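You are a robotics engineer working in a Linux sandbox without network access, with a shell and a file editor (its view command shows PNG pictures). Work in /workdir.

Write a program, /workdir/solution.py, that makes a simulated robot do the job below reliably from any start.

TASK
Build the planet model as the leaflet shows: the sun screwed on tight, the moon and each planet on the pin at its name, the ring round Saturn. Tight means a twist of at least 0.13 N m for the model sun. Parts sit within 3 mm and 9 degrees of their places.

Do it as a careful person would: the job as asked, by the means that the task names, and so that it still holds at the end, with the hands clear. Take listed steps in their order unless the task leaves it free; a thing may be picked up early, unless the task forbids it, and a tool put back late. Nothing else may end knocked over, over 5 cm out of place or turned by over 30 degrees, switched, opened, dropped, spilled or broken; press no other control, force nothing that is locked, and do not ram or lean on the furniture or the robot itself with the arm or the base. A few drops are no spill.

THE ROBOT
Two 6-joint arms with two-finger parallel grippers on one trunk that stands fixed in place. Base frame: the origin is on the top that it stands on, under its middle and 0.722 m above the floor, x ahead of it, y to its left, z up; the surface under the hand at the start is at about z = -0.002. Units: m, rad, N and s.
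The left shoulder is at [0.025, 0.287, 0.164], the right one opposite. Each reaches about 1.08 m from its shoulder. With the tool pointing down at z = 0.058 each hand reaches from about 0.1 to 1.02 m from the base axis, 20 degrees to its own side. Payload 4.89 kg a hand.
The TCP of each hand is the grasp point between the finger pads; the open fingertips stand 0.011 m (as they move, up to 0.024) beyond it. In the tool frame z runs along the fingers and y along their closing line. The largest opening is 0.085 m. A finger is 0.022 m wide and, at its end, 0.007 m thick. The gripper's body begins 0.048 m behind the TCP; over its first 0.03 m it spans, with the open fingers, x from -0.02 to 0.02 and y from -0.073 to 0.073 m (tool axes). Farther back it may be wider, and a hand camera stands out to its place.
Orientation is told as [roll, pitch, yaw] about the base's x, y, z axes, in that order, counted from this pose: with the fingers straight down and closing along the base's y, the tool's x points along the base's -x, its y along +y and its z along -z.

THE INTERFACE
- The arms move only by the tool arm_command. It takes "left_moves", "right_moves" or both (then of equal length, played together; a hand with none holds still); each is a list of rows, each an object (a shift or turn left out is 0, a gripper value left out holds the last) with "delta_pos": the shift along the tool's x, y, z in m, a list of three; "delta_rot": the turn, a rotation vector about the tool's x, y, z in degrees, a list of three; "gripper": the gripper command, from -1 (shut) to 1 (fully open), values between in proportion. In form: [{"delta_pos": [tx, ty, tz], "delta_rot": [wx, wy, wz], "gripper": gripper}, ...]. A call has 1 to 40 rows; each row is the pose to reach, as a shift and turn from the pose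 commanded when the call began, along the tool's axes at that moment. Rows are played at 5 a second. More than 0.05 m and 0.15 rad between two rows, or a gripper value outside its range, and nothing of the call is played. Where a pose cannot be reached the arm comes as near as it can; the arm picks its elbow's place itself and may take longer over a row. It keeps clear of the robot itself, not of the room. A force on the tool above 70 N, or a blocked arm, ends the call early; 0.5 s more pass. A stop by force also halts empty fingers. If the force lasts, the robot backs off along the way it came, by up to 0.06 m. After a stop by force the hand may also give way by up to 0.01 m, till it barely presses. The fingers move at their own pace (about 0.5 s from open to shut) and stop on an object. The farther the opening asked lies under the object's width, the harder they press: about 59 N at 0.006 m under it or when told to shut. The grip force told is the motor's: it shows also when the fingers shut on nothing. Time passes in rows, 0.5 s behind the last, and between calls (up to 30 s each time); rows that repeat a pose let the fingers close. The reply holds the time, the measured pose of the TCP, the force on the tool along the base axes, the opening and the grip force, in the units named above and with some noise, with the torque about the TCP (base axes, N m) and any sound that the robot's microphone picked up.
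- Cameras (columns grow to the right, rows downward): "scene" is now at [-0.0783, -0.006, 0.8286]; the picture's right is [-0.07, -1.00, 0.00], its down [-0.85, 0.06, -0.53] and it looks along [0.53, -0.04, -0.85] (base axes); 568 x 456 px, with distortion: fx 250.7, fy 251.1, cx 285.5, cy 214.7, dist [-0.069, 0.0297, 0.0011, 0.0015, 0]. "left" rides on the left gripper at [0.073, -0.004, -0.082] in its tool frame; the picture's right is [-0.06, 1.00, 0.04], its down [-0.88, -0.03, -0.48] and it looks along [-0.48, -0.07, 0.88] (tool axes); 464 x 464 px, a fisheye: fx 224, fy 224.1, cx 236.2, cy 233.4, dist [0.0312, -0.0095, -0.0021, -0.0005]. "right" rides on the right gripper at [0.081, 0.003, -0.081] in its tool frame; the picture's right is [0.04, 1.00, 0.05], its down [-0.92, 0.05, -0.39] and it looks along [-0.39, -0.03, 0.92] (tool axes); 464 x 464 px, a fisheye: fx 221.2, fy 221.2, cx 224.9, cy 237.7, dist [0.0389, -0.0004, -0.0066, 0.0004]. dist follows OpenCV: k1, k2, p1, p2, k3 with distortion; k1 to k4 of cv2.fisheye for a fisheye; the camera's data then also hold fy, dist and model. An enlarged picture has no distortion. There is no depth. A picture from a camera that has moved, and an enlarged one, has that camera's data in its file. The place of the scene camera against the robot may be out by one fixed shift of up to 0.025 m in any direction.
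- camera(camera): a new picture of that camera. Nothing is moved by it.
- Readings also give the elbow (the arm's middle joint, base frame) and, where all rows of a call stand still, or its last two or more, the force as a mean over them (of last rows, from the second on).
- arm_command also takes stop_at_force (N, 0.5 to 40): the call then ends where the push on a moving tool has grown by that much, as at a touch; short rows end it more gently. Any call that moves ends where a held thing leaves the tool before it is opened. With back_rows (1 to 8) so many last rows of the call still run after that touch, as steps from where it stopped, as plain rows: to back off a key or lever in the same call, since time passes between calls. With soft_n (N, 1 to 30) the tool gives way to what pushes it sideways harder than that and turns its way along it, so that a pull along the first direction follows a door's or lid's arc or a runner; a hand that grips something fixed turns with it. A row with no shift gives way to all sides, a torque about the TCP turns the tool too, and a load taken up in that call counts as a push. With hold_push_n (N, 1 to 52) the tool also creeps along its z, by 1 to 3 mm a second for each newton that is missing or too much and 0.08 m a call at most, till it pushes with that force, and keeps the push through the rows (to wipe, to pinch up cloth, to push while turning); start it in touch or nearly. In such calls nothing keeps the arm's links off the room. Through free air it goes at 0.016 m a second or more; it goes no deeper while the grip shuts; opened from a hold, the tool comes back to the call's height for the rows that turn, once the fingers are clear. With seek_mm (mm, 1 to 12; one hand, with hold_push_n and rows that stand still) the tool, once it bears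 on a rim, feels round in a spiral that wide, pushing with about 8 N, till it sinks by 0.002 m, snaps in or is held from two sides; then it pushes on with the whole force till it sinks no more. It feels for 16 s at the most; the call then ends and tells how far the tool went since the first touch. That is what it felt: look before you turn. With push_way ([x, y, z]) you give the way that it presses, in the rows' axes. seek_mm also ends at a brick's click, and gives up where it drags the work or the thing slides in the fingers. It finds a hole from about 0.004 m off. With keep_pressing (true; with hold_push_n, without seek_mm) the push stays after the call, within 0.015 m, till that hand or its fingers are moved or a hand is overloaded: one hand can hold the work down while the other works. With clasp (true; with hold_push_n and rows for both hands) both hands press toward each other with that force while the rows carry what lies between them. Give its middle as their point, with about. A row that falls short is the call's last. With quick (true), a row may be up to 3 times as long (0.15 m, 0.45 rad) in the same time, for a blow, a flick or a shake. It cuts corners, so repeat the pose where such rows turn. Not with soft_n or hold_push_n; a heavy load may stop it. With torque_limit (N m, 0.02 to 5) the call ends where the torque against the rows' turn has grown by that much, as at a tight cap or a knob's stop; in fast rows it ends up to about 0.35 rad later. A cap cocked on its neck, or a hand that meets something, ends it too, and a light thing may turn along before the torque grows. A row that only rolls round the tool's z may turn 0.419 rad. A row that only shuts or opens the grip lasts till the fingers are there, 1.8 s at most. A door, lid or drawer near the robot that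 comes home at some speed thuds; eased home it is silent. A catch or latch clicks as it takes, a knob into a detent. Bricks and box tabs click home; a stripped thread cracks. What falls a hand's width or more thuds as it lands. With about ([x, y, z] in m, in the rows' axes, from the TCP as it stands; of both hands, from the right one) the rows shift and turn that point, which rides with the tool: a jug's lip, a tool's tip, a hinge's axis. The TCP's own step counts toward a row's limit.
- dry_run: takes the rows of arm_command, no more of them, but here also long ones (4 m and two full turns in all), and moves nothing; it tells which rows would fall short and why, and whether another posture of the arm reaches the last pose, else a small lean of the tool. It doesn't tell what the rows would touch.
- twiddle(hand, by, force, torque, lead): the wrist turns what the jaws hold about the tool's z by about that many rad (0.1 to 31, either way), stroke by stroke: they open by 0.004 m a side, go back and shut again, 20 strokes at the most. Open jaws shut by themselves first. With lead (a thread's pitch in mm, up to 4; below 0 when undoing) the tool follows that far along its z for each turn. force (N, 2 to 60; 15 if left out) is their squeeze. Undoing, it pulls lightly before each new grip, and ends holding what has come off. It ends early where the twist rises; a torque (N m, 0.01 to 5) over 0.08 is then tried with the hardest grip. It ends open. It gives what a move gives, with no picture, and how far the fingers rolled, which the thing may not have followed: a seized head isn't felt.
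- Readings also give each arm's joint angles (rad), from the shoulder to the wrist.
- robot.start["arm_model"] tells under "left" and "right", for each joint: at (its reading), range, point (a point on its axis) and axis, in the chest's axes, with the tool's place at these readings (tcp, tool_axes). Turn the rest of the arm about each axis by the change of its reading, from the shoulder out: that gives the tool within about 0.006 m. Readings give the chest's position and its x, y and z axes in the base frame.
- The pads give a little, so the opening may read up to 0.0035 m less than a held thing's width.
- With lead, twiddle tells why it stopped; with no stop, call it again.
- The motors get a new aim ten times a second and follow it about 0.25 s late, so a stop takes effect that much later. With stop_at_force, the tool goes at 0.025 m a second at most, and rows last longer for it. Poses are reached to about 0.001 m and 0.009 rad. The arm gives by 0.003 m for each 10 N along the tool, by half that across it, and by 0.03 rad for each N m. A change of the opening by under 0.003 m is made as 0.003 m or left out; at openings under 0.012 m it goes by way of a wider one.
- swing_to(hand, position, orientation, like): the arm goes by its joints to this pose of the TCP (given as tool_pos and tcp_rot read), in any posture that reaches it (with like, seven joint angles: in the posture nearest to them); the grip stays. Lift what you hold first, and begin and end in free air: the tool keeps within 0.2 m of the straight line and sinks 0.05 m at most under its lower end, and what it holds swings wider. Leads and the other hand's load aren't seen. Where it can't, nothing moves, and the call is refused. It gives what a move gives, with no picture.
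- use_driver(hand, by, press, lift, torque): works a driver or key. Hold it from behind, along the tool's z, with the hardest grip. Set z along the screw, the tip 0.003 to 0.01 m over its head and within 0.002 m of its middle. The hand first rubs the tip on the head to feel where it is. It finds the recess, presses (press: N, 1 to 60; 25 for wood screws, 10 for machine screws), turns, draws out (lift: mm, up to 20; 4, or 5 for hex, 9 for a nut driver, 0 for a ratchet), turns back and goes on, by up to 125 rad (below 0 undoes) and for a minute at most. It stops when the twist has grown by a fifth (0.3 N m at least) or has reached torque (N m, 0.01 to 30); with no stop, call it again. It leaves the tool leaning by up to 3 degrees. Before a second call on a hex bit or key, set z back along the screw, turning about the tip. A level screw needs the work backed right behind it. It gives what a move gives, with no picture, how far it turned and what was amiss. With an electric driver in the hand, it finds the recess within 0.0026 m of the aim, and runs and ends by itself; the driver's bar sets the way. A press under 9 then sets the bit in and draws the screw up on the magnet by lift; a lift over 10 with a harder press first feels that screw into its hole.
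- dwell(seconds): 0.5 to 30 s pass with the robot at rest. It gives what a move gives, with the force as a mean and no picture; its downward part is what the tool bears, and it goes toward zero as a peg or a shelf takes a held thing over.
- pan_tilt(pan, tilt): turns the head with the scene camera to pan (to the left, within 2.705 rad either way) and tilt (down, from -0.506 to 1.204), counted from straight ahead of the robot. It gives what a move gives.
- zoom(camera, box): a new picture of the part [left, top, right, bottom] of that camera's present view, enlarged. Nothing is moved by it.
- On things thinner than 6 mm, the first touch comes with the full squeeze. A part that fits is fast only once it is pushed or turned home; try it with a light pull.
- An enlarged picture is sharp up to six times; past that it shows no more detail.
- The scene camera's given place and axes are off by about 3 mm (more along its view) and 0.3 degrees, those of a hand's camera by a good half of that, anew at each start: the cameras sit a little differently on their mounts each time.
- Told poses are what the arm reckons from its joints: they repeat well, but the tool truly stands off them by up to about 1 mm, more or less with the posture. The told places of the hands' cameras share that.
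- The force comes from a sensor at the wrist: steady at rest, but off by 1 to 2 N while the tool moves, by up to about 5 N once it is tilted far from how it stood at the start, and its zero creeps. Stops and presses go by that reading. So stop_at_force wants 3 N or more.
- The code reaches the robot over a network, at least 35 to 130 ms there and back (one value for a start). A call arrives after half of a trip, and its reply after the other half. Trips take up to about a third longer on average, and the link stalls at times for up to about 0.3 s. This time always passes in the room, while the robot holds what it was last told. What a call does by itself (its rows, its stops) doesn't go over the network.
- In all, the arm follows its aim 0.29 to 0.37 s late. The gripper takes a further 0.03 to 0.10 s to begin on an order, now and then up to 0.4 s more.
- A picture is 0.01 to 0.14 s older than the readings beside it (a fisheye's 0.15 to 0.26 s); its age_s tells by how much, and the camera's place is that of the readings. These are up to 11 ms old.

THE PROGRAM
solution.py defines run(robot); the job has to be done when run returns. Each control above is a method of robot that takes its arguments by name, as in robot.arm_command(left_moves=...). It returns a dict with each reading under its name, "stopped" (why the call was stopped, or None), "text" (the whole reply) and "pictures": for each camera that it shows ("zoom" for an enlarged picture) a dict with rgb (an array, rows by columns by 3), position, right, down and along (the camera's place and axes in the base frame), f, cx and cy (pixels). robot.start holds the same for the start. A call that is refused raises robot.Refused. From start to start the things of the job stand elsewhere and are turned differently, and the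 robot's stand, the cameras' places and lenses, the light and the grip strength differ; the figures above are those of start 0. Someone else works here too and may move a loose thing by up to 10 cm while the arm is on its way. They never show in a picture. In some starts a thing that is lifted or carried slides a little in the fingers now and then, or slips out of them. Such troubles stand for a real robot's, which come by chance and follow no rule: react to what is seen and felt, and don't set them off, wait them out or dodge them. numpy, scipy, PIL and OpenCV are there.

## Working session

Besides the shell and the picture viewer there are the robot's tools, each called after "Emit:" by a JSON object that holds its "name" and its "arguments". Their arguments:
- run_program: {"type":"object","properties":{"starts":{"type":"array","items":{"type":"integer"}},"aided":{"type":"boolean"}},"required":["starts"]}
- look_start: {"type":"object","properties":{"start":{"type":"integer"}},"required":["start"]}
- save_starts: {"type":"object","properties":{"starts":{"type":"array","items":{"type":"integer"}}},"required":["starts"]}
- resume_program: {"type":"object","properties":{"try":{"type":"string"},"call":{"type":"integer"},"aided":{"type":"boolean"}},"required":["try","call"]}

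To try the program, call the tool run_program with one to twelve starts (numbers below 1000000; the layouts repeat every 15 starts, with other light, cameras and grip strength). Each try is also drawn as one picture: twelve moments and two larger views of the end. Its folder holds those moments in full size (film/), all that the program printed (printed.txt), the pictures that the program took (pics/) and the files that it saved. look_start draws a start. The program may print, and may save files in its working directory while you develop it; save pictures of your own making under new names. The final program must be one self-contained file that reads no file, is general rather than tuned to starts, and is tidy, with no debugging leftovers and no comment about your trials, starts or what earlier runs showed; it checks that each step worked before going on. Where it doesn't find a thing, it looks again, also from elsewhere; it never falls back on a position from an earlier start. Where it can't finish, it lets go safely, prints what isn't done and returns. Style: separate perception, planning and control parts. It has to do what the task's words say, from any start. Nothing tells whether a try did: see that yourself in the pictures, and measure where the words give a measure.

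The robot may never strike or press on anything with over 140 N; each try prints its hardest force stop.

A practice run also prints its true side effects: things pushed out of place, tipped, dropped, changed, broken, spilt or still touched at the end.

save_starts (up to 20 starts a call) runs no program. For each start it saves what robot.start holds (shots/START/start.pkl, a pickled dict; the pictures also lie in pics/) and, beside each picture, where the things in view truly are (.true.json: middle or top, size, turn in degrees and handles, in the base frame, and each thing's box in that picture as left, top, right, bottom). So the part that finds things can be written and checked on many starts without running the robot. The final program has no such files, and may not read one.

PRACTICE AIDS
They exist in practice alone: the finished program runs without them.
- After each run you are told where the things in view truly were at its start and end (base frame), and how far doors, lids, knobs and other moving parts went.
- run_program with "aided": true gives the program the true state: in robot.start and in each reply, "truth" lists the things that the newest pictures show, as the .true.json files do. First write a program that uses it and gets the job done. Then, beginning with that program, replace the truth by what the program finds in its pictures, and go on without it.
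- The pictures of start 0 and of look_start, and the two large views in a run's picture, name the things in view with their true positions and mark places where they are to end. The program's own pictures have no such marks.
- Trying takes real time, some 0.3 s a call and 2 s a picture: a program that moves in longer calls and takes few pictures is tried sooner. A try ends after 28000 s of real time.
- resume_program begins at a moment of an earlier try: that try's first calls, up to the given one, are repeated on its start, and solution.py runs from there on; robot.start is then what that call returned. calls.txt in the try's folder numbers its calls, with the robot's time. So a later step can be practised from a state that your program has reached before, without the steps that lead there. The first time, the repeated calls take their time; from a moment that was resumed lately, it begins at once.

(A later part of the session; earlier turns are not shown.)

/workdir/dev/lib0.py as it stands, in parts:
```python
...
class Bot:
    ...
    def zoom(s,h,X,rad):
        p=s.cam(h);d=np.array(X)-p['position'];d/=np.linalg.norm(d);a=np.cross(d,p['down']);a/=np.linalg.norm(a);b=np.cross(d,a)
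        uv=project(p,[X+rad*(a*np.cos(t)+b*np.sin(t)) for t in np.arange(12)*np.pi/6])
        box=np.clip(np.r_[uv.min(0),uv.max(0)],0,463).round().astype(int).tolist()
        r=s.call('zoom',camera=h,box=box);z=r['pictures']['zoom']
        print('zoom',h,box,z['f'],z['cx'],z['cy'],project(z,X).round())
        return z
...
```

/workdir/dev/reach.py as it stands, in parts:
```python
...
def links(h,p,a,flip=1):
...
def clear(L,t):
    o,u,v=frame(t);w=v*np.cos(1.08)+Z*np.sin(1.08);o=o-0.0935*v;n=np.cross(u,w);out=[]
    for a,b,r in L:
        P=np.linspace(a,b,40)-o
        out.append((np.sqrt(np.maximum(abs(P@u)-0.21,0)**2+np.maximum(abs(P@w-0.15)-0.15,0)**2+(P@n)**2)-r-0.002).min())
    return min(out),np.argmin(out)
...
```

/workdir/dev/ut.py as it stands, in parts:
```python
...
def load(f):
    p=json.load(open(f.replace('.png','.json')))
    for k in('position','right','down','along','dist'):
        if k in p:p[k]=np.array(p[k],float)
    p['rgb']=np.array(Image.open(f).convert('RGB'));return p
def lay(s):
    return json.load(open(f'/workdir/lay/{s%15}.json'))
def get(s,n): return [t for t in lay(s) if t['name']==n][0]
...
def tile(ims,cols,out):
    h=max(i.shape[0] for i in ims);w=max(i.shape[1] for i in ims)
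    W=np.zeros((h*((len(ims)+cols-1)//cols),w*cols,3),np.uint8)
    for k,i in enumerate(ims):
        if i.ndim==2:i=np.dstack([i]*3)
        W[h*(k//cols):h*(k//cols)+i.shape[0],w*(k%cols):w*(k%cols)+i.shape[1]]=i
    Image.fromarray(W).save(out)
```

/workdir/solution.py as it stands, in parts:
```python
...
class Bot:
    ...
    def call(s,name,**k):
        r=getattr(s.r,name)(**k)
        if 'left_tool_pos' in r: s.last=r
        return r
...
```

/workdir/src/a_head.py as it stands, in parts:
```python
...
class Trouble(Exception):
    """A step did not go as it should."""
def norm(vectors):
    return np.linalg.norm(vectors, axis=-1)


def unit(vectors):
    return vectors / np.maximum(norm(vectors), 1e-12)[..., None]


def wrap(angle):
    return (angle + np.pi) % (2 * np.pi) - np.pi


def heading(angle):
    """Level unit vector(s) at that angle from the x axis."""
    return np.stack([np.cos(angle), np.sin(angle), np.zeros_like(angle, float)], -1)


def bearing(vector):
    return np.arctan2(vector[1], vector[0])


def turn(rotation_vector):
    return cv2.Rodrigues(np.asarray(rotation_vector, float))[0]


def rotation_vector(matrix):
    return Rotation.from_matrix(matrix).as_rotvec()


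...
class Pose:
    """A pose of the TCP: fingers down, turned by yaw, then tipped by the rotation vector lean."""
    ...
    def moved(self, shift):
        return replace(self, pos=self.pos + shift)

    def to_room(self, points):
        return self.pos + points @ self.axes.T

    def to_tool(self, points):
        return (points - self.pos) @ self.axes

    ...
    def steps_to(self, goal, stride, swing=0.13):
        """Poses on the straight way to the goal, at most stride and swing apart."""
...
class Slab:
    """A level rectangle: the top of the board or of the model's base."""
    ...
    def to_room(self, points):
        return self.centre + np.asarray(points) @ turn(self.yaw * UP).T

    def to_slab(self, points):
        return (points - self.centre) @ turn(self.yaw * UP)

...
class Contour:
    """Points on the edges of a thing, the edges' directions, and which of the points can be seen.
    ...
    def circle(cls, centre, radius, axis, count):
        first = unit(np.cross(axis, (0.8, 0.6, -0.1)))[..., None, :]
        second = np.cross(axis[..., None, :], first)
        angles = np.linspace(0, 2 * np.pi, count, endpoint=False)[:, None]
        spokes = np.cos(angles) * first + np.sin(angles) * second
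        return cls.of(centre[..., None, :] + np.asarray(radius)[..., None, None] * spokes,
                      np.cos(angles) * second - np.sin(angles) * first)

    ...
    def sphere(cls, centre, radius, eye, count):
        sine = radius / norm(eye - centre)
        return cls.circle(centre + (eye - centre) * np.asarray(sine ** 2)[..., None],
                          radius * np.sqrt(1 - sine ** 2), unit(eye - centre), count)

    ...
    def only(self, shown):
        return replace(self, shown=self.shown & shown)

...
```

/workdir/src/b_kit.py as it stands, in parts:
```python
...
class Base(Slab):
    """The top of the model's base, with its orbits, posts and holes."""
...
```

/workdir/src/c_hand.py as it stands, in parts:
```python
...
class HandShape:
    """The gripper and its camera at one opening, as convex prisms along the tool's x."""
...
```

```bash
cd /workdir && cat > src/d_view.py <<'EOF'
# ======================================================================================
# Perception: pictures, and fitting shapes to their edges
# ======================================================================================

@dataclass(frozen=True)
class Lens:
    """A pinhole camera; its axes are the picture's right, its down and the way it looks."""
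    pos: np.ndarray
    axes: np.ndarray
    focus: float
    middle: np.ndarray

    @classmethod
    def of(cls, picture):
        axes = np.array([picture["right"], picture["down"], picture["along"]]).T
        return cls(np.array(picture["position"]), Rotation.from_matrix(axes).as_matrix(),
                   picture["f"], np.array([picture["cx"], picture["cy"]]))

    def remounted(self, error):
        """The camera after a small shift and turn in its own axes."""
        return replace(self, pos=self.pos + self.axes @ error[:3], axes=self.axes @ turn(error[3:]))

    def project(self, points):
        local = (points - self.pos) @ self.axes
        return self.middle + self.focus * local[..., :2] / np.maximum(local[..., 2:], MM)

    def grain(self, points):
        """The length that one pixel spans at these points."""
        return np.maximum((points - self.pos) @ self.axes[:, 2], MM) / self.focus

    def trace(self, contour):
        """The contour's pixels and its normals in the picture."""
        pixels = self.project(contour.points)
        along = unit(self.project(contour.points + 0.1 * MM * contour.tangents) - pixels)
        return pixels, along[..., ::-1] * (1, -1)


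def tones(rgb):
    """Colours as brightness and two hues, on a log scale, so that shade changes only the first."""
    mix = np.float32([[0.2, 0.2, 0.2], [1, -1, 0], [0, -1, 1]])
    return np.log(np.float32(rgb) + 8) @ mix.T


def lookup(image, pixels):
    """The image's values at the nearest pixels."""
    columns = np.clip(pixels[..., 0] + 0.5, 0, image.shape[1] - 1).astype(int)
    rows = np.clip(pixels[..., 1] + 0.5, 0, image.shape[0] - 1).astype(int)
    return image[rows, columns]


def resample(image, pixels):
    return cv2.remap(image, np.float32(pixels), None, cv2.INTER_LINEAR)


class View:
    """A picture of the hand's camera, and what the hand hides in it."""

    def __init__(self, rgb, lens, pose, hand):
        self.lens, self.pose = lens, pose
        self.tones = tones(cv2.GaussianBlur(np.float32(rgb), (0, 0), 0.8))
        self.free = np.zeros(rgb.shape[:2], np.uint8)
        self.free[4:-4, 4:-4] = 1
        margin = int(4 * MM / lens.grain(pose.pos)) + 1
        for corners in hand.in_sight:
            hull = cv2.convexHull(np.int32(lens.project(pose.to_room(corners))))
            cv2.fillConvexPoly(self.free, hull, 0)
            cv2.polylines(self.free, [hull], True, 0, margin)
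        self._edge_fields = {}

    def shows(self, points, pixels):
        between_pads = norm(points - self.pose.pos) < 45 * MM
        inside = (pixels > 4).all(-1) & (pixels < np.array(self.free.shape[::-1]) - 5).all(-1)
        return inside & (between_pads | (lookup(self.free, pixels) > 0))

    def edge_field(self, blur):
        """For each pixel, the doubled direction of the edge there, up to 1 long if it is clear."""
        blur = max(1, round(blur))
        if blur not in self._edge_fields:
            dy, dx = np.gradient(cv2.GaussianBlur(self.tones, (0, 0), blur), axis=(0, 1))
            doubled = np.stack([(dx * dx - dy * dy).sum(-1), (2 * dx * dy).sum(-1)], -1)
            power = (dx * dx + dy * dy).sum(-1, keepdims=True)
            self._edge_fields[blur] = doubled / (power + (0.035 / blur) ** 2)
        return self._edge_fields[blur]

    def snap(self, contour, pixels, normals, reach):
        """How far along each normal the clearest edge within reach lies; nan if there is none."""
        grain = self.lens.grain(contour.points)
        limit = np.maximum(reach / grain, 2.0)
        span = np.median(limit) * 1.3 + 6
        steps = np.arange(-span, span, 0.5)
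        profiles = resample(self.tones, pixels[:, None] + steps[:, None] * normals[:, None])
        strength = norm(gaussian_filter1d(profiles, 1.5, axis=1, order=1))
        if contour.drawn.any():
            stroke = max(1.5, 0.8 * MM / np.median(grain))
            slope = gaussian_filter1d(profiles[contour.drawn, :, 0], stroke, axis=1, order=1)
            strength[contour.drawn] = -3 * stroke * np.gradient(slope, axis=1)
        before, peak, after = strength[:, :-2], strength[:, 1:-1], strength[:, 2:]
        away = np.abs(steps[1:-1]) / limit[:, None]
        merit = peak * (1 - 0.6 * away) * ((peak > before) & (peak >= after) & (away <= 1))
        best = np.arange(len(pixels)), merit.argmax(1)
        before, peak, after = before[best], peak[best], after[best]
        shift = steps[1:-1][best[1]] + 0.25 * (after - before) / (2 * peak - before - after + 1e-9)
        return np.where(merit[best] > 0.008, shift, np.nan)


@dataclass(frozen=True)
class Fit:
    values: np.ndarray
    support: float      # share of the contour in sight that lies on edges
    count: int          # number of contour points in sight


def fit_edges(views, model, guess, spread, reaches, tolerance=0.5 * MM):
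    """Adjust a model's values till its contours lie on the edges in the views.

    model(values, view) gives a lens and a contour; spread tells how far each value may stray from
    the guess; reaches are the ever smaller distances within which edges are sought.
    """
    def pixels_at(values, view, shown):
        lens, contour = model(values, view)
        return lens.project(contour.points[shown])

    guess, spread = np.asarray(guess, float), np.asarray(spread, float)
    strayed = np.zeros(len(guess))
    for reach in reaches:
        values, gaps, slopes = guess + spread * strayed, [], []
        for view in views:
            lens, contour = model(values, view)
            shown = contour.shown & view.shows(contour.points, lens.project(contour.points))
            if shown.sum() < 5:
                continue
            contour = Contour(*(array[shown] for array in astuple(contour)))
            pixels, normals = lens.trace(contour)
            grain = lens.grain(contour.points)
            gaps.append(grain * view.snap(contour, pixels, normals, reach))
            moves = [pixels_at(values + nudge, view, shown) - pixels
                     for nudge in np.diag(spread / 100)]
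            slopes.append(100 * (grain * (moves * normals).sum(-1)).T)
        if not gaps:
            return Fit(values, 0.0, 0)
        gaps, slopes = np.nan_to_num(np.concatenate(gaps), nan=1.0), np.concatenate(slopes)
        step, noise = np.zeros(len(guess)), max(reach / 4, 0.2 * MM)
        for softness in (4, 2, 1, 1, 1):
            misses = (gaps - slopes @ step) / (softness * noise)
            weighted = slopes.T / (1 + misses ** 2) ** 1.5 / (2 * noise) ** 2
            step = np.linalg.solve(weighted @ slopes + np.eye(len(guess)),
                                   weighted @ gaps - strayed)
        strayed = strayed + step
    hits = np.abs(gaps - slopes @ step) < tolerance
    return Fit(guess + spread * strayed, hits.mean(), len(hits))


EOF
cat > src/e_base.py <<'EOF'
# ======================================================================================
# Perception: the board and the model's base
# ======================================================================================

PLAN_STEP = 4 * MM


def plan_hues(views, centre, span):
    """The two hues on a level square round the centre, as a map; nan where no view shows it."""
    ticks = np.arange(-span, span + PLAN_STEP / 2, PLAN_STEP)
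    points = centre + np.stack(np.meshgrid(ticks, ticks, [0.0]), -1)[:, :, 0]
    hues = np.full((len(ticks), len(ticks), 2), np.nan, np.float32)
    for view in views:
        pixels = view.lens.project(points)
        shown = view.shows(points, pixels)
        hues[shown] = resample(view.tones, pixels)[shown][:, 1:]
    return hues


def greenness(hues):
    """1 for the board's green, -1 for what is redder or bluer, 0 for what is not seen."""
    return np.nan_to_num(np.tanh(-hues.max(-1) / 0.08))


def blueness(hues):
    return np.nan_to_num(np.tanh(hues[..., 1] / 0.15))


def best_rectangle(inner, outer, centre, size):
    """The rectangle that scores best on the inner map, with a rim that does on the outer map."""
    def total(image, box):
        return cv2.boxFilter(image, -1, tuple(box), normalize=False, borderType=cv2.BORDER_CONSTANT)

    box = np.round(size / PLAN_STEP / 2).astype(int) * 2 + 1
    framed = box + 12
    middle, found = (len(inner) - 1) / 2, []
    for degrees in range(0, 180, 2):
        swivel = cv2.getRotationMatrix2D((middle, middle), degrees, 1)
        within, around = (cv2.warpAffine(image, swivel, image.shape) for image in (inner, outer))
        score = (total(within, box) / box.prod()
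                 + (total(around, framed) - total(around, box)) / (framed.prod() - box.prod()))
        _, merit, _, (column, row) = cv2.minMaxLoc(score)
        slab = Slab(centre, np.radians(degrees), size)
        shift = PLAN_STEP * np.array([column - middle, row - middle, 0])
        found.append((merit, replace(slab, centre=slab.to_room(shift))))
    return max(found, key=lambda entry: entry[0])[1]


def spot_base(view, near):
    """The base, roughly and either way round: a bluish rectangle on green."""
    centre = near * LEVEL + BASE_HEIGHT * UP
    hues = plan_hues([view], centre, 0.5)
    slab = best_rectangle(blueness(hues), greenness(hues), centre, 0.97 * BASE_SIZE)
    return Base(slab.centre, slab.yaw, slab.size)


def find_board(views, base):
    centre = base.centre - base.scale * BASE_HEIGHT * UP
    green = greenness(plan_hues(views, centre, 0.56))
    return best_rectangle(green, -green, centre, base.scale * BOARD_SIZE)


def base_from(values):
    return Base(values[:3], values[3], values[4] * BASE_SIZE)


def recognise_base(views, rough):
    """The base as its edges and orbits show it, or None if they are not there."""
    def model(values, view):
        return view.lens, base_from(values).contour(view.lens.pos)

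    def edges_alone(values, view):
        contour = base_from(values).contour(view.lens.pos, SITES)
        return view.lens, contour.only(~contour.drawn)

    spread = [0.02, 0.02, 0.01, 0.1, 0.05]
    outline = fit_edges(views, edges_alone, [*rough.centre, rough.yaw, rough.scale], spread,
                        np.array([16, 10, 5]) * MM).values
    fits = [fit_edges(views, model, outline + [0, 0, 0, flip, 0], spread,
                      np.array([6, 4, 2]) * MM, 1.5 * MM) for flip in (0, np.pi)]
    best = max(fits, key=lambda fit: fit.support)
    return base_from(best.values) if best.support > 0.6 else None


def calibrate(views, base):
    """The base, and the error of the camera's mount, from views of the base from all round."""
    def model(values, view):
        return view.lens.remounted(values[5:]), base_from(values).contour(view.lens.pos)

    fit = fit_edges(views, model, [*base.centre, base.yaw, base.scale, *np.zeros(6)],
                    [0.01, 0.01, 0.01, 0.05, 0.05, *[0.6 * MM] * 3, *[0.002] * 3],
                    np.array([7, 5, 3, 2, 1, 1]) * MM)
    if fit.support < 0.6:
        raise Trouble("the views of the base do not agree")
    return base_from(fit.values), fit.values[5:]


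EOF
cat > src/g_plan.py <<'EOF'
# ======================================================================================
# Planning
# ======================================================================================

class Reach:
    """What the left arm can reach, from the lengths of its links."""

    def __init__(self, readings):
        model = readings["arm_model"]["left"]
        joints, axes = np.array(model["point"]), np.array(model["axis"])
        self.shoulder = np.array(readings["chest position"]) + joints[0]
        self.sideways = (joints[0] - joints[5]) @ axes[1]
        self.wrist = (joints[6] - joints[5]) @ axes[5]
        self.tool = (joints[5] - model["tcp"]) @ axes[6]
        self.longest = sum(norm(np.cross(joints[end] - joints[start], axes[1]))
                           for start, end in ((1, 3), (3, 4))) - 8 * MM
        self.shortest = 0.17
        self.roll_limit = model["range"][6][1] - 0.12

    def outward(self, point):
        """The level direction in which the arm stretches when its wrist is over this point."""
        offset = (point - self.shoulder) * LEVEL
        return heading(bearing(offset) + np.arcsin(min(1.0, self.sideways / norm(offset))))

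    def _posture(self, pose):
        """The distance from shoulder to wrist, and the wrist's roll."""
        along = pose.axes[:, 2]
        wrist = pose.pos - self.tool * along
        outward = self.outward(wrist)
        across = np.cross(UP, outward)
        joint = wrist + self.sideways * across - self.wrist * unit(np.cross(along, across))
        return norm(joint - self.shoulder), pose.yaw - bearing(outward)

    def unwound(self, pose):
        """The same pose, with its yaw counted so that the wrist does not pass its stop."""
        roll = self._posture(pose)[1]
        return replace(pose, yaw=pose.yaw + wrap(roll) - roll)

    def allows(self, pose):
        stretch, roll = self._posture(pose)
        return self.shortest < stretch < self.longest and abs(wrap(roll)) < self.roll_limit


EOF
cat > src/h_control.py <<'EOF'
# ======================================================================================
# Control
# ======================================================================================

class Arm:
    """Moves one arm and keeps its newest readings."""

    def __init__(self, robot, side):
        self.robot, self.side, self.readings = robot, side, robot.start

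    def _read(self, name):
        return np.array(self.readings[f"{self.side}_{name}"])

    @property
    def pose(self):
        axes = Rotation.from_euler("xyz", self._read("tcp_rot")).as_matrix() @ FINGERS_DOWN
        joints = self._read("joint angles")
        return Pose.of(self._read("tool_pos"), axes, yaw_near=joints[6] - joints[0])

    @property
    def opening(self):
        return float(self._read("gripper_width"))

    @property
    def force(self):
        return self._read("contact_force")

    def _play(self, rows, **options):
        self.readings = self.robot.arm_command(**{f"{self.side}_moves": rows}, **options)
        return self.readings["stopped"]

    def follow(self, poses, **options):
        """Go through the poses; returns why the arm stopped early, if it did."""
        for first in range(0, len(poses), 40):
            start = self.pose
            rows = [{"delta_pos": start.to_tool(pose.pos).tolist(),
                     "delta_rot": np.degrees(rotation_vector(start.axes.T @ pose.axes)).tolist()}
                    for pose in poses[first:first + 40]]
            if self._play(rows, **options):
                break
        return self.readings["stopped"]

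    def go(self, *goals, stride=0.04, **options):
        """Go straight from goal to goal; returns why the arm stopped early, if it did."""
        legs = zip([self.pose, *goals], goals)
        return self.follow([pose for start, goal in legs for pose in start.steps_to(goal, stride)],
                           **options)

    def set_opening(self, opening):
        self._play([{"gripper": float(np.clip(2 * opening / FULL_OPENING - 1, -1, 1))}])

    def rest(self, seconds=0.5):
        self.readings = self.robot.dwell(seconds=seconds)


class Eye:
    """Takes enlarged pictures with the camera of one hand."""

    def __init__(self, robot, arm):
        self.robot, self.arm = robot, arm
        self.fisheye = robot.camera(camera=arm.side)["pictures"][arm.side]
        lens = Lens.of(self.fisheye)
        self.place = arm.pose.to_tool(lens.pos)
        self.axes = arm.pose.axes.T @ lens.axes
        self.mount_error = np.zeros(6)

    def _box_round(self, target, radius):
        """The part of the fisheye picture that shows a sphere."""
        local = (self.arm.pose.to_tool(target) - self.place) @ self.axes
        rim = Contour.circle(local, radius, unit(local), 16).points
        rim[:, 2] = np.maximum(rim[:, 2], 0.4 * norm(rim))
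        data = self.fisheye
        matrix = np.array([[data["f"], 0, data["cx"]], [0, data["fy"], data["cy"]], [0, 0, 1]])
        pixels = cv2.fisheye.distortPoints((rim[:, :2] / rim[:, 2:])[None], matrix,
                                           np.array(data["dist"], float))[0]
        return [*pixels.min(0).tolist(), *pixels.max(0).tolist()]

    def look(self, target, radius):
        reply = self.robot.zoom(camera=self.arm.side, box=self._box_round(target, radius))
        picture = reply["pictures"]["zoom"]
        return View(picture["rgb"], Lens.of(picture).remounted(self.mount_error), self.arm.pose,
                    HandShape(self.arm.opening, self.place))


EOF
cd dev && python - <<'EOF'
from ut import *
for s in range(15):
    L=[t for t in lay(s) if t['name'] not in('leaflet','planet model base') and ('model' in t['name'] or 'rod' in t['name'] or 'ring' in t['name'])]
    r=sorted((round(np.hypot(t['centre'][0]-0.06,t['centre'][1]-0.42),3),t['name'][6:]) for t in L)
    print(s,r[:2],r[-2:],get(s,'planet model base')['centre'],get(s,'planet model base')['yaw'])
EOF
```

```text
0 [(np.float64(0.338), 'neptune'), (np.float64(0.352), 'moon')] [(np.float64(0.968), 'mars'), (np.float64(0.991), 'sun')] [0.418, -0.137, 0.028] 129.0
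1 [(np.float64(0.325), 'neptune'), (np.float64(0.342), 'mercury')] [(np.float64(0.982), 'mars'), (np.float64(1.001), 'sun')] [0.435, -0.129, 0.022] 133.0
2 [(np.float64(0.383), 'neptune'), (np.float64(0.388), 'mercury')] [(np.float64(1.04), 'mars'), (np.float64(1.04), 'sun')] [0.489, -0.15, 0.027] 129.0
3 [(np.float64(0.288), 'uranus'), (np.float64(0.314), 'mercury')] [(np.float64(0.929), 'mars'), (np.float64(0.964), 'sun')] [0.433, -0.081, 0.026] 139.0
4 [(np.float64(0.246), 'uranus'), (np.float64(0.281), 'mercury')] [(np.float64(0.885), 'mars'), (np.float64(0.932), 'sun')] [0.379, -0.07, 0.027] 139.0
5 [(np.float64(0.416), 'neptune'), (np.float64(0.42), 'mercury')] [(np.float64(1.025), 'sun'), (np.float64(1.036), 'mars')] [0.476, -0.177, 0.022] 126.0
6 [(np.float64(0.322), 'earth'), (np.float64(0.351), 'mercury')] [(np.float64(0.936), 'mars'), (np.float64(0.958), 'sun')] [0.438, -0.105, 0.028] 140.0
7 [(np.float64(0.395), 'uranus'), (np.float64(0.402), 'mercury')] [(np.float64(1.022), 'mars'), (np.float64(1.052), 'sun')] [0.48, -0.155, 0.021] 129.0
8 [(np.float64(0.317), 'uranus'), (np.float64(0.329), 'mercury')] [(np.float64(0.963), 'sun'), (np.float64(0.966), 'mars')] [0.444, -0.104, 0.024] 132.0
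9 [(np.float64(0.289), 'uranus'), (np.float64(0.311), 'moon')] [(np.float64(0.927), 'venus'), (np.float64(0.96), 'sun')] [0.42, -0.086, 0.03] 135.0
10 [(np.float64(0.223), 'uranus'), (np.float64(0.258), 'mercury')] [(np.float64(0.87), 'mars'), (np.float64(0.894), 'sun')] [0.373, -0.051, 0.031] 139.0
11 [(np.float64(0.335), 'uranus'), (np.float64(0.348), 'mercury')] [(np.float64(0.958), 'venus'), (np.float64(0.963), 'sun')] [0.448, -0.107, 0.024] 132.0
12 [(np.float64(0.356), 'earth'), (np.float64(0.365), 'mercury')] [(np.float64(1.003), 'venus'), (np.float64(1.013), 'sun')] [0.432, -0.156, 0.023] 127.0
13 [(np.float64(0.249), 'neptune'), (np.float64(0.276), 'mercury')] [(np.float64(0.916), 'mars'), (np.float64(0.92), 'sun')] [0.427, -0.052, 0.025] 140.0
14 [(np.float64(0.322), 'venus'), (np.float64(0.338), 'moon')] [(np.float64(0.962), 'sun'), (np.float64(0.969), 'mars')] [0.429, -0.121, 0.022] 132.0
```

```bash
cd /workdir && cat > dev/e6.py <<'EOF'
def run(robot):
    import pickle,time
    right=Arm(robot,'right');left=Arm(robot,'left');reach=Reach(robot.start);eye=Eye(robot,left)
    print(vars(reach))
    raw=[]
    init=View.__init__
    def rec(self,*a):
        init(self,*a);raw.append((a[0],astuple(a[1]),astuple(a[2]),left.opening,eye.place))
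    View.__init__=rec
    def raised(p,z): return replace(p,pos=p.pos*LEVEL+max(p.pos[2],z)*UP)
    right.go(raised(right.pose,0.34),Pose(np.array([0.2,-0.18,0.48]),0.0))
    left.go(raised(left.pose,0.36),Pose(np.array([0.5,0.05,0.36]),0.0));left.rest()
    near=np.array([0.43,-0.1,0]);v0=eye.look(near,0.45)
    t=time.process_time();rough=spot_base(v0,near);print('rough',rough,time.process_time()-t)
    def view_from(point,h,side,lean=0.0):
        az=bearing(reach.outward(point))+side
        p=Pose(point+h*UP,az+np.pi,lean*np.cross(UP,heading(az)))
        p=p.moved(heading(az)*h*np.tan(lean))
        while not reach.allows(p): p=p.moved(-0.01*reach.outward(point))
        p=reach.unwound(p);left.go(p);left.rest();print('  err',((left.pose.pos-p.pos)*1000).round(1),round(left.pose.yaw-p.yaw,3))
    view_from(rough.centre,0.2,1.6);vs=[eye.look(rough.centre,0.19)];wide=[v0,eye.look(rough.centre,0.45)]
    t=time.process_time();base=recognise_base(vs,rough);print('base',base,time.process_time()-t)
    for h,side,lean,r in((0.12,0.3,0.45,0.16),(0.12,-2.6,0.45,0.16),(0.07,-2.1,0,0.08),(0.07,-0.2,0,0.08),(0.07,2.0,0,0.08)):
        view_from(base.centre,h,side,lean);vs.append(eye.look(base.centre,r))
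    t=time.process_time();base,err=calibrate(vs,base);print('cal',base,base.scale,(err*1000).round(2),time.process_time()-t)
    eye.mount_error=err
    t=time.process_time();board=find_board(wide,base);print('board',board,base.to_slab(board.centre),time.process_time()-t)
    left.go(raised(left.pose,0.18))
    for end,sides in((-1,(1.75,0.25,-1.75)),(1,(-1.75,0.25,1.75))):
        c=base.to_room([end*0.27*base.scale,-0.015,-0.02])
        for side in sides:
            view_from(c,0.17,side);eye.look(c,0.15)
    pickle.dump(dict(raw=raw,base=astuple(base),board=astuple(board),err=err),open('data.pkl','wb'))
    for r in(0.2,0.22,0.25,0.28,0.32):
      for z in(0.03,0.12):
        for lean in(0,-0.3):
            pt=reach.shoulder*LEVEL+r*heading(-1.0)+z*UP;o=reach.outward(pt);res=[]
            for side in (0.3,1.2,2.1,3.1,-2.1,-1.2) if abs(robot.start['left_tool_pos'][0]-0.5387)<1e-5 else ():
                p=reach.unwound(Pose(pt,bearing(o)+side+np.pi,lean*np.cross(o,UP)));s=left.pose
                x=robot.dry_run(left_moves=[{"delta_pos": s.to_tool(q.pos).tolist(),"delta_rot": np.degrees(rotation_vector(s.axes.T @ q.axes)).tolist()} for q in s.steps_to(p.moved((0.17-z)*UP),1,1)+[p]])
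                res.append(x['every row is in reach'] or x['text'][:300].replace('\n','|'))
            if res:print(r,z,lean,round(reach._posture(p)[0],3),res)
EOF
cat src/[a-h]_*.py dev/e6.py > solution.py
```

```text
(no output)
```

Emit:
{"name": "run_program", "arguments": {"starts": [0], "aided": true}}

```text
start 0: the program crashed; ended at 6 s after 5 calls; force stops 0; side effects: none; picture: runs/010_start0/film.png
truly, at the start (base frame, m): model mercury middle [0.608, -0.243, 0.021], turned 45.0 degrees; model venus middle [0.351, 0.07, 0.024], turned -82.0 degrees; model earth middle [0.593, -0.322, 0.025], turned 155.0 degrees; model moon middle [0.235, 0.115, 0.019], turned 24.0 degrees; model mars middle [0.676, -0.327, 0.022], turned -71.0 degrees; long rod middle [0.511, -0.341, 0.049], turned 27.0 degrees; model jupiter middle [0.315, 0.114, 0.034], turned 70.0 degrees; long rod middle [0.207, 0.031, 0.049], turned -94.0 degrees; model saturn middle [0.641, -0.283, 0.03], turned 129.0 degrees; planet ring middle [0.288, 0.049, 0.016], turned -65.0 degrees; short rod middle [0.541, -0.377, 0.036], turned 153.0 degrees; model uranus middle [0.56, -0.282, 0.027], turned -149.0 degrees; short rod middle [0.237, -0.006, 0.036], turned 173.0 degrees; model neptune middle [0.277, 0.161, 0.026], turned -135.0 degrees; model sun middle [0.636, -0.386, 0.03], turned -135.0 degrees; planet model base middle [0.418, -0.137, 0.028], turned 129.0 degrees
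truly, at the end (base frame, m): model mercury middle [0.608, -0.243, 0.021], turned 45.0 degrees; model venus middle [0.351, 0.07, 0.024], turned -82.0 degrees; model earth middle [0.593, -0.322, 0.025], turned 155.0 degrees; model moon middle [0.235, 0.115, 0.019], turned 24.0 degrees; model mars middle [0.676, -0.327, 0.022], turned -71.0 degrees; long rod middle [0.511, -0.341, 0.049], turned 27.0 degrees; model jupiter middle [0.315, 0.114, 0.034], turned 70.0 degrees; long rod middle [0.207, 0.031, 0.049], turned -94.0 degrees; model saturn middle [0.641, -0.283, 0.03], turned 129.0 degrees; planet ring middle [0.288, 0.049, 0.016], turned -65.0 degrees; short rod middle [0.541, -0.377, 0.036], turned 153.0 degrees; model uranus middle [0.56, -0.282, 0.027], turned -149.0 degrees; short rod middle [0.237, -0.006, 0.036], turned 173.0 degrees; model neptune middle [0.277, 0.161, 0.026], turned -135.0 degrees; model sun middle [0.636, -0.386, 0.03], turned -135.0 degrees; planet model base middle [0.418, -0.137, 0.028], turned 129.0 degrees
{'shoulder': array([0.0599, 0.4198, 0.1639]), 'sideways': np.float64(0.13397866), 'wrist': np.float64(0.09997268999999992), 'tool': np.float64(0.24202173), 'longest': np.float64(0.8090856683466763), 'shortest': 0.17, 'roll_limit': 2.93433}
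Traceback (most recent call last):
  File "solution.py", line 836, in run
    near=np.array([0.43,-0.1,0]);v0=eye.look(near,0.45)
                                    ~~~~~~~~^^^^^^^^^^^
  File "solution.py", line 818, in look
    reply = self.robot.zoom(camera=self.arm.side, box=self._box_round(target, radius))
Refused: -5.88637990943937 is not a number from 0 to 464
```

```bash
cd /workdir && wc -l src/* && python - <<'EOF'
s=open('src/h_control.py').read()
s=s.replace("""        return [*pixels.min(0)""","""        pixels = np.clip(pixels, 0, data["rgb"].shape[1::-1])
        return [*pixels.min(0)""")
open('src/h_control.py','w').write(s)
EOF
cat src/[a-h]_*.py dev/e6.py > solution.py
```

```text
  195 src/a_head.py
  191 src/b_kit.py
   61 src/c_hand.py
  152 src/d_view.py
   97 src/e_base.py
   43 src/g_plan.py
   84 src/h_control.py
  823 total
```

Emit:
{"name": "run_program", "arguments": {"starts": [0], "aided": true}}

```text
start 0: the program crashed; ended at 39 s after 24 calls; force stops 0; side effects: none; picture: runs/011_start0/film.png
truly, at the start (base frame, m): model mercury middle [0.608, -0.243, 0.021], turned 45.0 degrees; model venus middle [0.351, 0.07, 0.024], turned -82.0 degrees; model earth middle [0.593, -0.322, 0.025], turned 155.0 degrees; model moon middle [0.235, 0.115, 0.019], turned 24.0 degrees; model mars middle [0.676, -0.327, 0.022], turned -71.0 degrees; long rod middle [0.511, -0.341, 0.049], turned 27.0 degrees; model jupiter middle [0.315, 0.114, 0.034], turned 70.0 degrees; long rod middle [0.207, 0.031, 0.049], turned -94.0 degrees; model saturn middle [0.641, -0.283, 0.03], turned 129.0 degrees; planet ring middle [0.288, 0.049, 0.016], turned -65.0 degrees; short rod middle [0.541, -0.377, 0.036], turned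 153.0 degrees; model uranus middle [0.56, -0.282, 0.027], turned -149.0 degrees; short rod middle [0.237, -0.006, 0.036], turned 173.0 degrees; model neptune middle [0.277, 0.161, 0.026], turned -135.0 degrees; model sun middle [0.636, -0.386, 0.03], turned -135.0 degrees; planet model base middle [0.418, -0.137, 0.028], turned 129.0 degrees
truly, at the end (base frame, m): model mercury middle [0.606, -0.242, 0.021], turned 45.0 degrees; model venus middle [0.351, 0.072, 0.024], turned -82.0 degrees; model earth middle [0.592, -0.321, 0.025], turned 155.0 degrees; model moon middle [0.235, 0.118, 0.019], turned 24.0 degrees; model mars middle [0.675, -0.326, 0.022], turned -71.0 degrees; long rod middle [0.509, -0.339, 0.049], turned 27.0 degrees; model jupiter middle [0.315, 0.116, 0.034], turned 70.0 degrees; long rod middle [0.206, 0.033, 0.049], turned -90.0 degrees; model saturn middle [0.639, -0.282, 0.03], turned 129.0 degrees; planet ring middle [0.287, 0.052, 0.016], turned -65.0 degrees; short rod middle [0.539, -0.375, 0.036], turned 153.0 degrees; model uranus middle [0.559, -0.28, 0.027], turned -149.0 degrees; short rod middle [0.236, -0.003, 0.036], turned 173.0 degrees; model neptune middle [0.276, 0.164, 0.026], turned -135.0 degrees; model sun middle [0.635, -0.384, 0.03], turned -136.0 degrees; planet model base middle [0.416, -0.135, 0.028], turned 129.0 degrees
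{'shoulder': array([0.0599, 0.4198, 0.1639]), 'sideways': np.float64(0.13397866), 'wrist': np.float64(0.09997268999999992), 'tool': np.float64(0.24202173), 'longest': np.float64(0.8090856683466763), 'shortest': 0.17, 'roll_limit': 2.93433}
rough Base(centre=array([ 0.41478512, -0.14409657,  0.02      ]), yaw=np.float64(2.2689280275926285), size=array([0.3201, 0.1746])) 0.11685382700000002
  err [ 0.2 -0.  -0.1] 0.006
base Base(centre=array([ 0.41423492, -0.1343655 ,  0.01923569]), yaw=np.float64(2.255426068411853), size=array([0.31861467, 0.17378982])) 0.27594917399999996
  err [ 0.1 -0.1  0.2] -0.008
  err [ 0.4 -0.2  0.2] 0.004
  err [-0.3 -0.6  0.1] 0.001
  err [ 130.6 -132.6   -1.4] 1.199
  err [-0.5 -0.1  2.1] -0.003
Traceback (most recent call last):
  File "solution.py", line 849, in run
    t=time.process_time();base,err=calibrate(vs,base);print('cal',base,base.scale,(err*1000).round(2),time.process_time()-t)
                                   ~~~~~~~~~^^^^^^^^^
  File "solution.py", line 693, in calibrate
    raise Trouble("the views of the base do not agree")
<run_path>.Trouble: the views of the base do not agree
```

```bash
cd /workdir && cut -c1-260 runs/011_start0/calls.txt; ls runs/011_start0 runs/011_start0/pics
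```

```text
1 0.1 s camera
2 2.7 s arm_command
3 4.6 s arm_command
4 5.6 s dwell
5 5.7 s zoom
6 10.3 s arm_command
7 11.3 s dwell
8 11.4 s zoom
9 11.5 s zoom
10 15.2 s arm_command
11 16.3 s dwell
12 16.3 s zoom
13 23.6 s arm_command
14 24.7 s dwell
15 24.8 s zoom
16 27.0 s arm_command
17 28.1 s dwell
18 28.1 s zoom
19 33.8 s arm_command
20 34.9 s dwell
21 34.9 s zoom
22 38.3 s arm_command
23 39.4 s dwell
24 39.4 s zoom
runs/011_start0:
calls.txt
film
film.png
pics
printed.txt
solution.py

runs/011_start0/pics:
000_left.json
000_left.png
000_right.json
000_right.png
000_scene.json
000_scene.png
001_left.json
001_left.png
006_zoom.json
006_zoom.png
010_zoom.json
010_zoom.png
011_zoom.json
011_zoom.png
014_zoom.json
014_zoom.png
018_zoom.json
018_zoom.png
021_zoom.json
021_zoom.png
025_zoom.json
025_zoom.png
029_zoom.json
029_zoom.png
```

View /workdir/runs/011_start0/film.png

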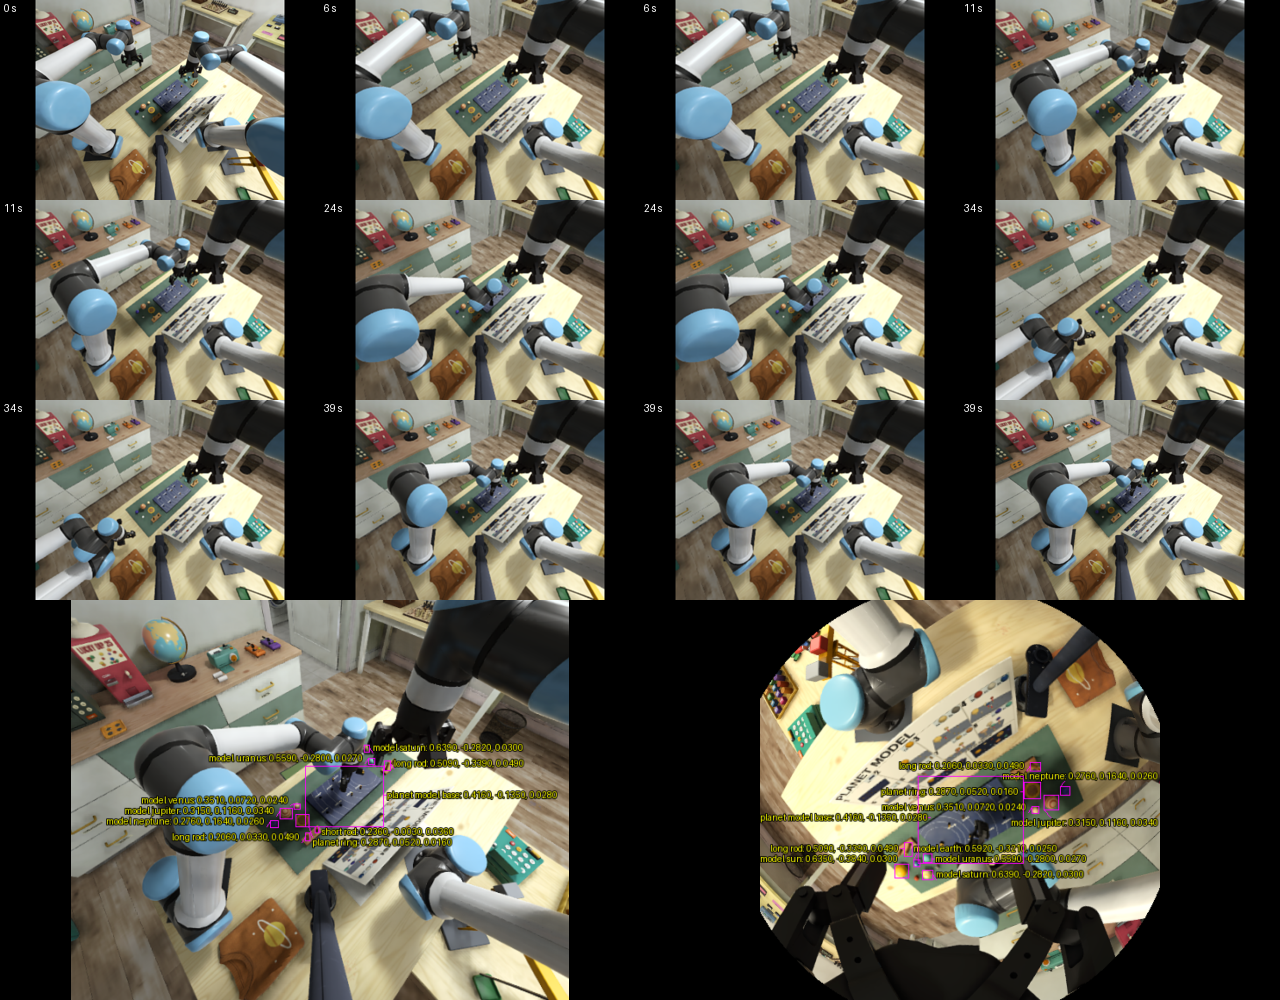

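```bash
cd /workdir && python - <<'EOF'
s=open('dev/e6.py').read()
s=s.replace("(0.07,-0.2,0,0.08)","(0.07,-0.3,0,0.08)").replace("0.25,-1.75","0.3,-1.75").replace("0.25,1.75","-0.3,1.75")
s=s.replace("    import pickle,time\n","""    import pickle,time
    class Spy:
        last={}
        def __getattr__(s,n):
            a=getattr(real,n)
            if n!='zoom': return a
            def f(**k):
                r=a(**k);T={t['name']:t['centre'] for t in r.get('truth',[]) if 'rod' not in t['name']}
                ch={n:(np.subtract(c,s.last[n])*1000).round().tolist() for n,c in T.items() if n in s.last and c!=s.last[n]}
                if ch:print('   truth change',ch)
                s.last.update(T);return r
            return f
    real=robot;robot=Spy();Spy.last.update({t['name']:t['centre'] for t in real.start.get('truth',[])})
""")
open('dev/e6.py','w').write(s)
EOF
cat src/[a-h]_*.py dev/e6.py > solution.py
```

```text
(no output)
```

Emit:
{"name": "run_program", "arguments": {"starts": [0], "aided": true}}

```text
start 0: the program crashed; ended at 77 s after 44 calls; force stops 0; side effects: none; picture: runs/012_start0/film.png
truly, at the start (base frame, m): model mercury middle [0.608, -0.243, 0.021], turned 45.0 degrees; model venus middle [0.351, 0.07, 0.024], turned -82.0 degrees; model earth middle [0.593, -0.322, 0.025], turned 155.0 degrees; model moon middle [0.235, 0.115, 0.019], turned 24.0 degrees; model mars middle [0.676, -0.327, 0.022], turned -71.0 degrees; long rod middle [0.511, -0.341, 0.049], turned 27.0 degrees; model jupiter middle [0.315, 0.114, 0.034], turned 70.0 degrees; long rod middle [0.207, 0.031, 0.049], turned -94.0 degrees; model saturn middle [0.641, -0.283, 0.03], turned 129.0 degrees; planet ring middle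 [0.288, 0.049, 0.016], turned -65.0 degrees; short rod middle [0.541, -0.377, 0.036], turned 153.0 degrees; model uranus middle [0.56, -0.282, 0.027], turned -149.0 degrees; short rod middle [0.237, -0.006, 0.036], turned 173.0 degrees; model neptune middle [0.277, 0.161, 0.026], turned -135.0 degrees; model sun middle [0.636, -0.386, 0.03], turned -135.0 degrees; planet model base middle [0.418, -0.137, 0.028], turned 129.0 degrees
truly, at the end (base frame, m): model mercury middle [0.608, -0.243, 0.021], turned 45.0 degrees; model venus middle [0.351, 0.07, 0.024], turned -82.0 degrees; model earth middle [0.593, -0.322, 0.025], turned 155.0 degrees; model moon middle [0.235, 0.115, 0.019], turned 24.0 degrees; model mars middle [0.676, -0.327, 0.022], turned -71.0 degrees; long rod middle [0.511, -0.341, 0.049], turned 27.0 degrees; model jupiter middle [0.315, 0.114, 0.034], turned 70.0 degrees; long rod middle [0.207, 0.031, 0.049], turned -94.0 degrees; model saturn middle [0.641, -0.283, 0.03], turned 129.0 degrees; planet ring middle [0.288, 0.049, 0.016], turned -65.0 degrees; short rod middle [0.541, -0.377, 0.036], turned 153.0 degrees; model uranus middle [0.56, -0.282, 0.027], turned -149.0 degrees; short rod middle [0.237, -0.006, 0.036], turned 173.0 degrees; model neptune middle [0.277, 0.161, 0.026], turned -135.0 degrees; model sun middle [0.636, -0.386, 0.03], turned -135.0 degrees; planet model base middle [0.418, -0.137, 0.028], turned 129.0 degrees
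{'shoulder': array([0.0599, 0.4198, 0.1639]), 'sideways': np.float64(0.13397866), 'wrist': np.float64(0.09997268999999992), 'tool': np.float64(0.24202173), 'longest': np.float64(0.8090856683466763), 'shortest': 0.17, 'roll_limit': 2.93433}
rough Base(centre=array([ 0.41478512, -0.14409657,  0.02      ]), yaw=np.float64(2.2689280275926285), size=array([0.3201, 0.1746])) 0.13545231400000002
  err [ 0.9 -0.   0. ] -0.001
base Base(centre=array([ 0.41425893, -0.13457684,  0.01901576]), yaw=np.float64(2.2556118465964334), size=array([0.31861084, 0.17378773])) 0.30192893099999984
  err [-0.5  0.  -0.1] 0.005
  err [ 0.   0.2 -0.2] -0.008
  err [-0.1  0.2 -0.2] 0.002
  err [-0.3  0.2  0.1] -0.003
  err [ 0.1 -0.2  0.3] 0.005
cal Base(centre=array([ 0.4158479 , -0.1370729 ,  0.02530339]), yaw=np.float64(2.257111553709628), size=array([0.31125451, 0.16977519])) 0.9431954805644477 [ 2.26  0.36  1.36 -3.59  2.52  0.3 ] 2.103387626
board Slab(centre=array([ 0.49294537, -0.06715881,  0.00643948]), yaw=np.float64(2.2689280275926285), size=array([0.75455638, 0.30182255])) [ 0.00522861 -0.10394547 -0.01886391] 0.1826724689999999
  err [-0.1  0.2 -0.7] 0.003
  err [ 0.2 -0.5 -0. ] -0.003
  err [0.3 0.  0.3] -0.003
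  err [-1.  -0.  -2.4] -0.002
  err [-0.4 -0.2 -0.1] 0.001
  err [ 0.4 -0.3  0.2] 0.001
Traceback (most recent call last):
  File "solution.py", line 877, in run
    res.append(x['every row is in reach'] or x['text'][:300].replace('\n','|'))
               ~^^^^^^^^^^^^^^^^^^^^^^^^^
KeyError: 'every row is in reach'
```

```bash
cd /workdir && cat > dev/dv.py <<'EOF'
import glob,pickle,sys,json,time
sys.path.insert(0,'/workdir/dev')
from ut import lay,get,tile,load
for f in sorted(glob.glob('/workdir/src/[a-h]_*.py')): exec(compile(open(f).read(),f,'exec'))
np.set_printoptions(precision=4,suppress=True,linewidth=200)
def mkview(r,err=None):
    rgb,l,p,o,pl=r;L=Lens(*l)
    v=View(rgb,L if err is None else L.remounted(err),Pose(*p),HandShape(o,pl));v.rgb=rgb;return v
def draw(v,cons,lens=None,mask=True):
    im=v.rgb.copy();lens=lens or v.lens
    if mask:
        cs,_=cv2.findContours(v.free,cv2.RETR_LIST,cv2.CHAIN_APPROX_SIMPLE);cv2.drawContours(im,cs,-1,(255,0,255),1)
    for c in cons:
        px=lens.project(c.points)
        for q in px[c.shown&v.shows(c.points,px)]: cv2.circle(im,tuple((q*16).astype(int)),16,(255,0,0),-1,cv2.LINE_AA,4)
    return im
EOF
cat > /tmp/t.py <<'EOF'
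exec(open('/workdir/dev/dv.py').read())
d=pickle.load(open('runs/012_start0/data.pkl','rb'));b=Base(*d['base']);print(get(0,'planet model base'))
vs=[mkview(r,d['err'] if i<8 else None) for i,r in enumerate(d['raw'])]
tile([cv2.resize(draw(v,[b.contour(v.lens.pos)] if i not in(0,2) else []),(400,400),interpolation=cv2.INTER_AREA) for i,v in enumerate(vs)],5,'pics/a.png')
EOF
python /tmp/t.py
```

```text
{'name': 'planet model base', 'centre': [0.418, -0.137, 0.028], 'size': [0.311, 0.17, 0.044], 'yaw': 129.0, 'tilt': 0, 'foot_top_z': [0.006, 0.05]}
```

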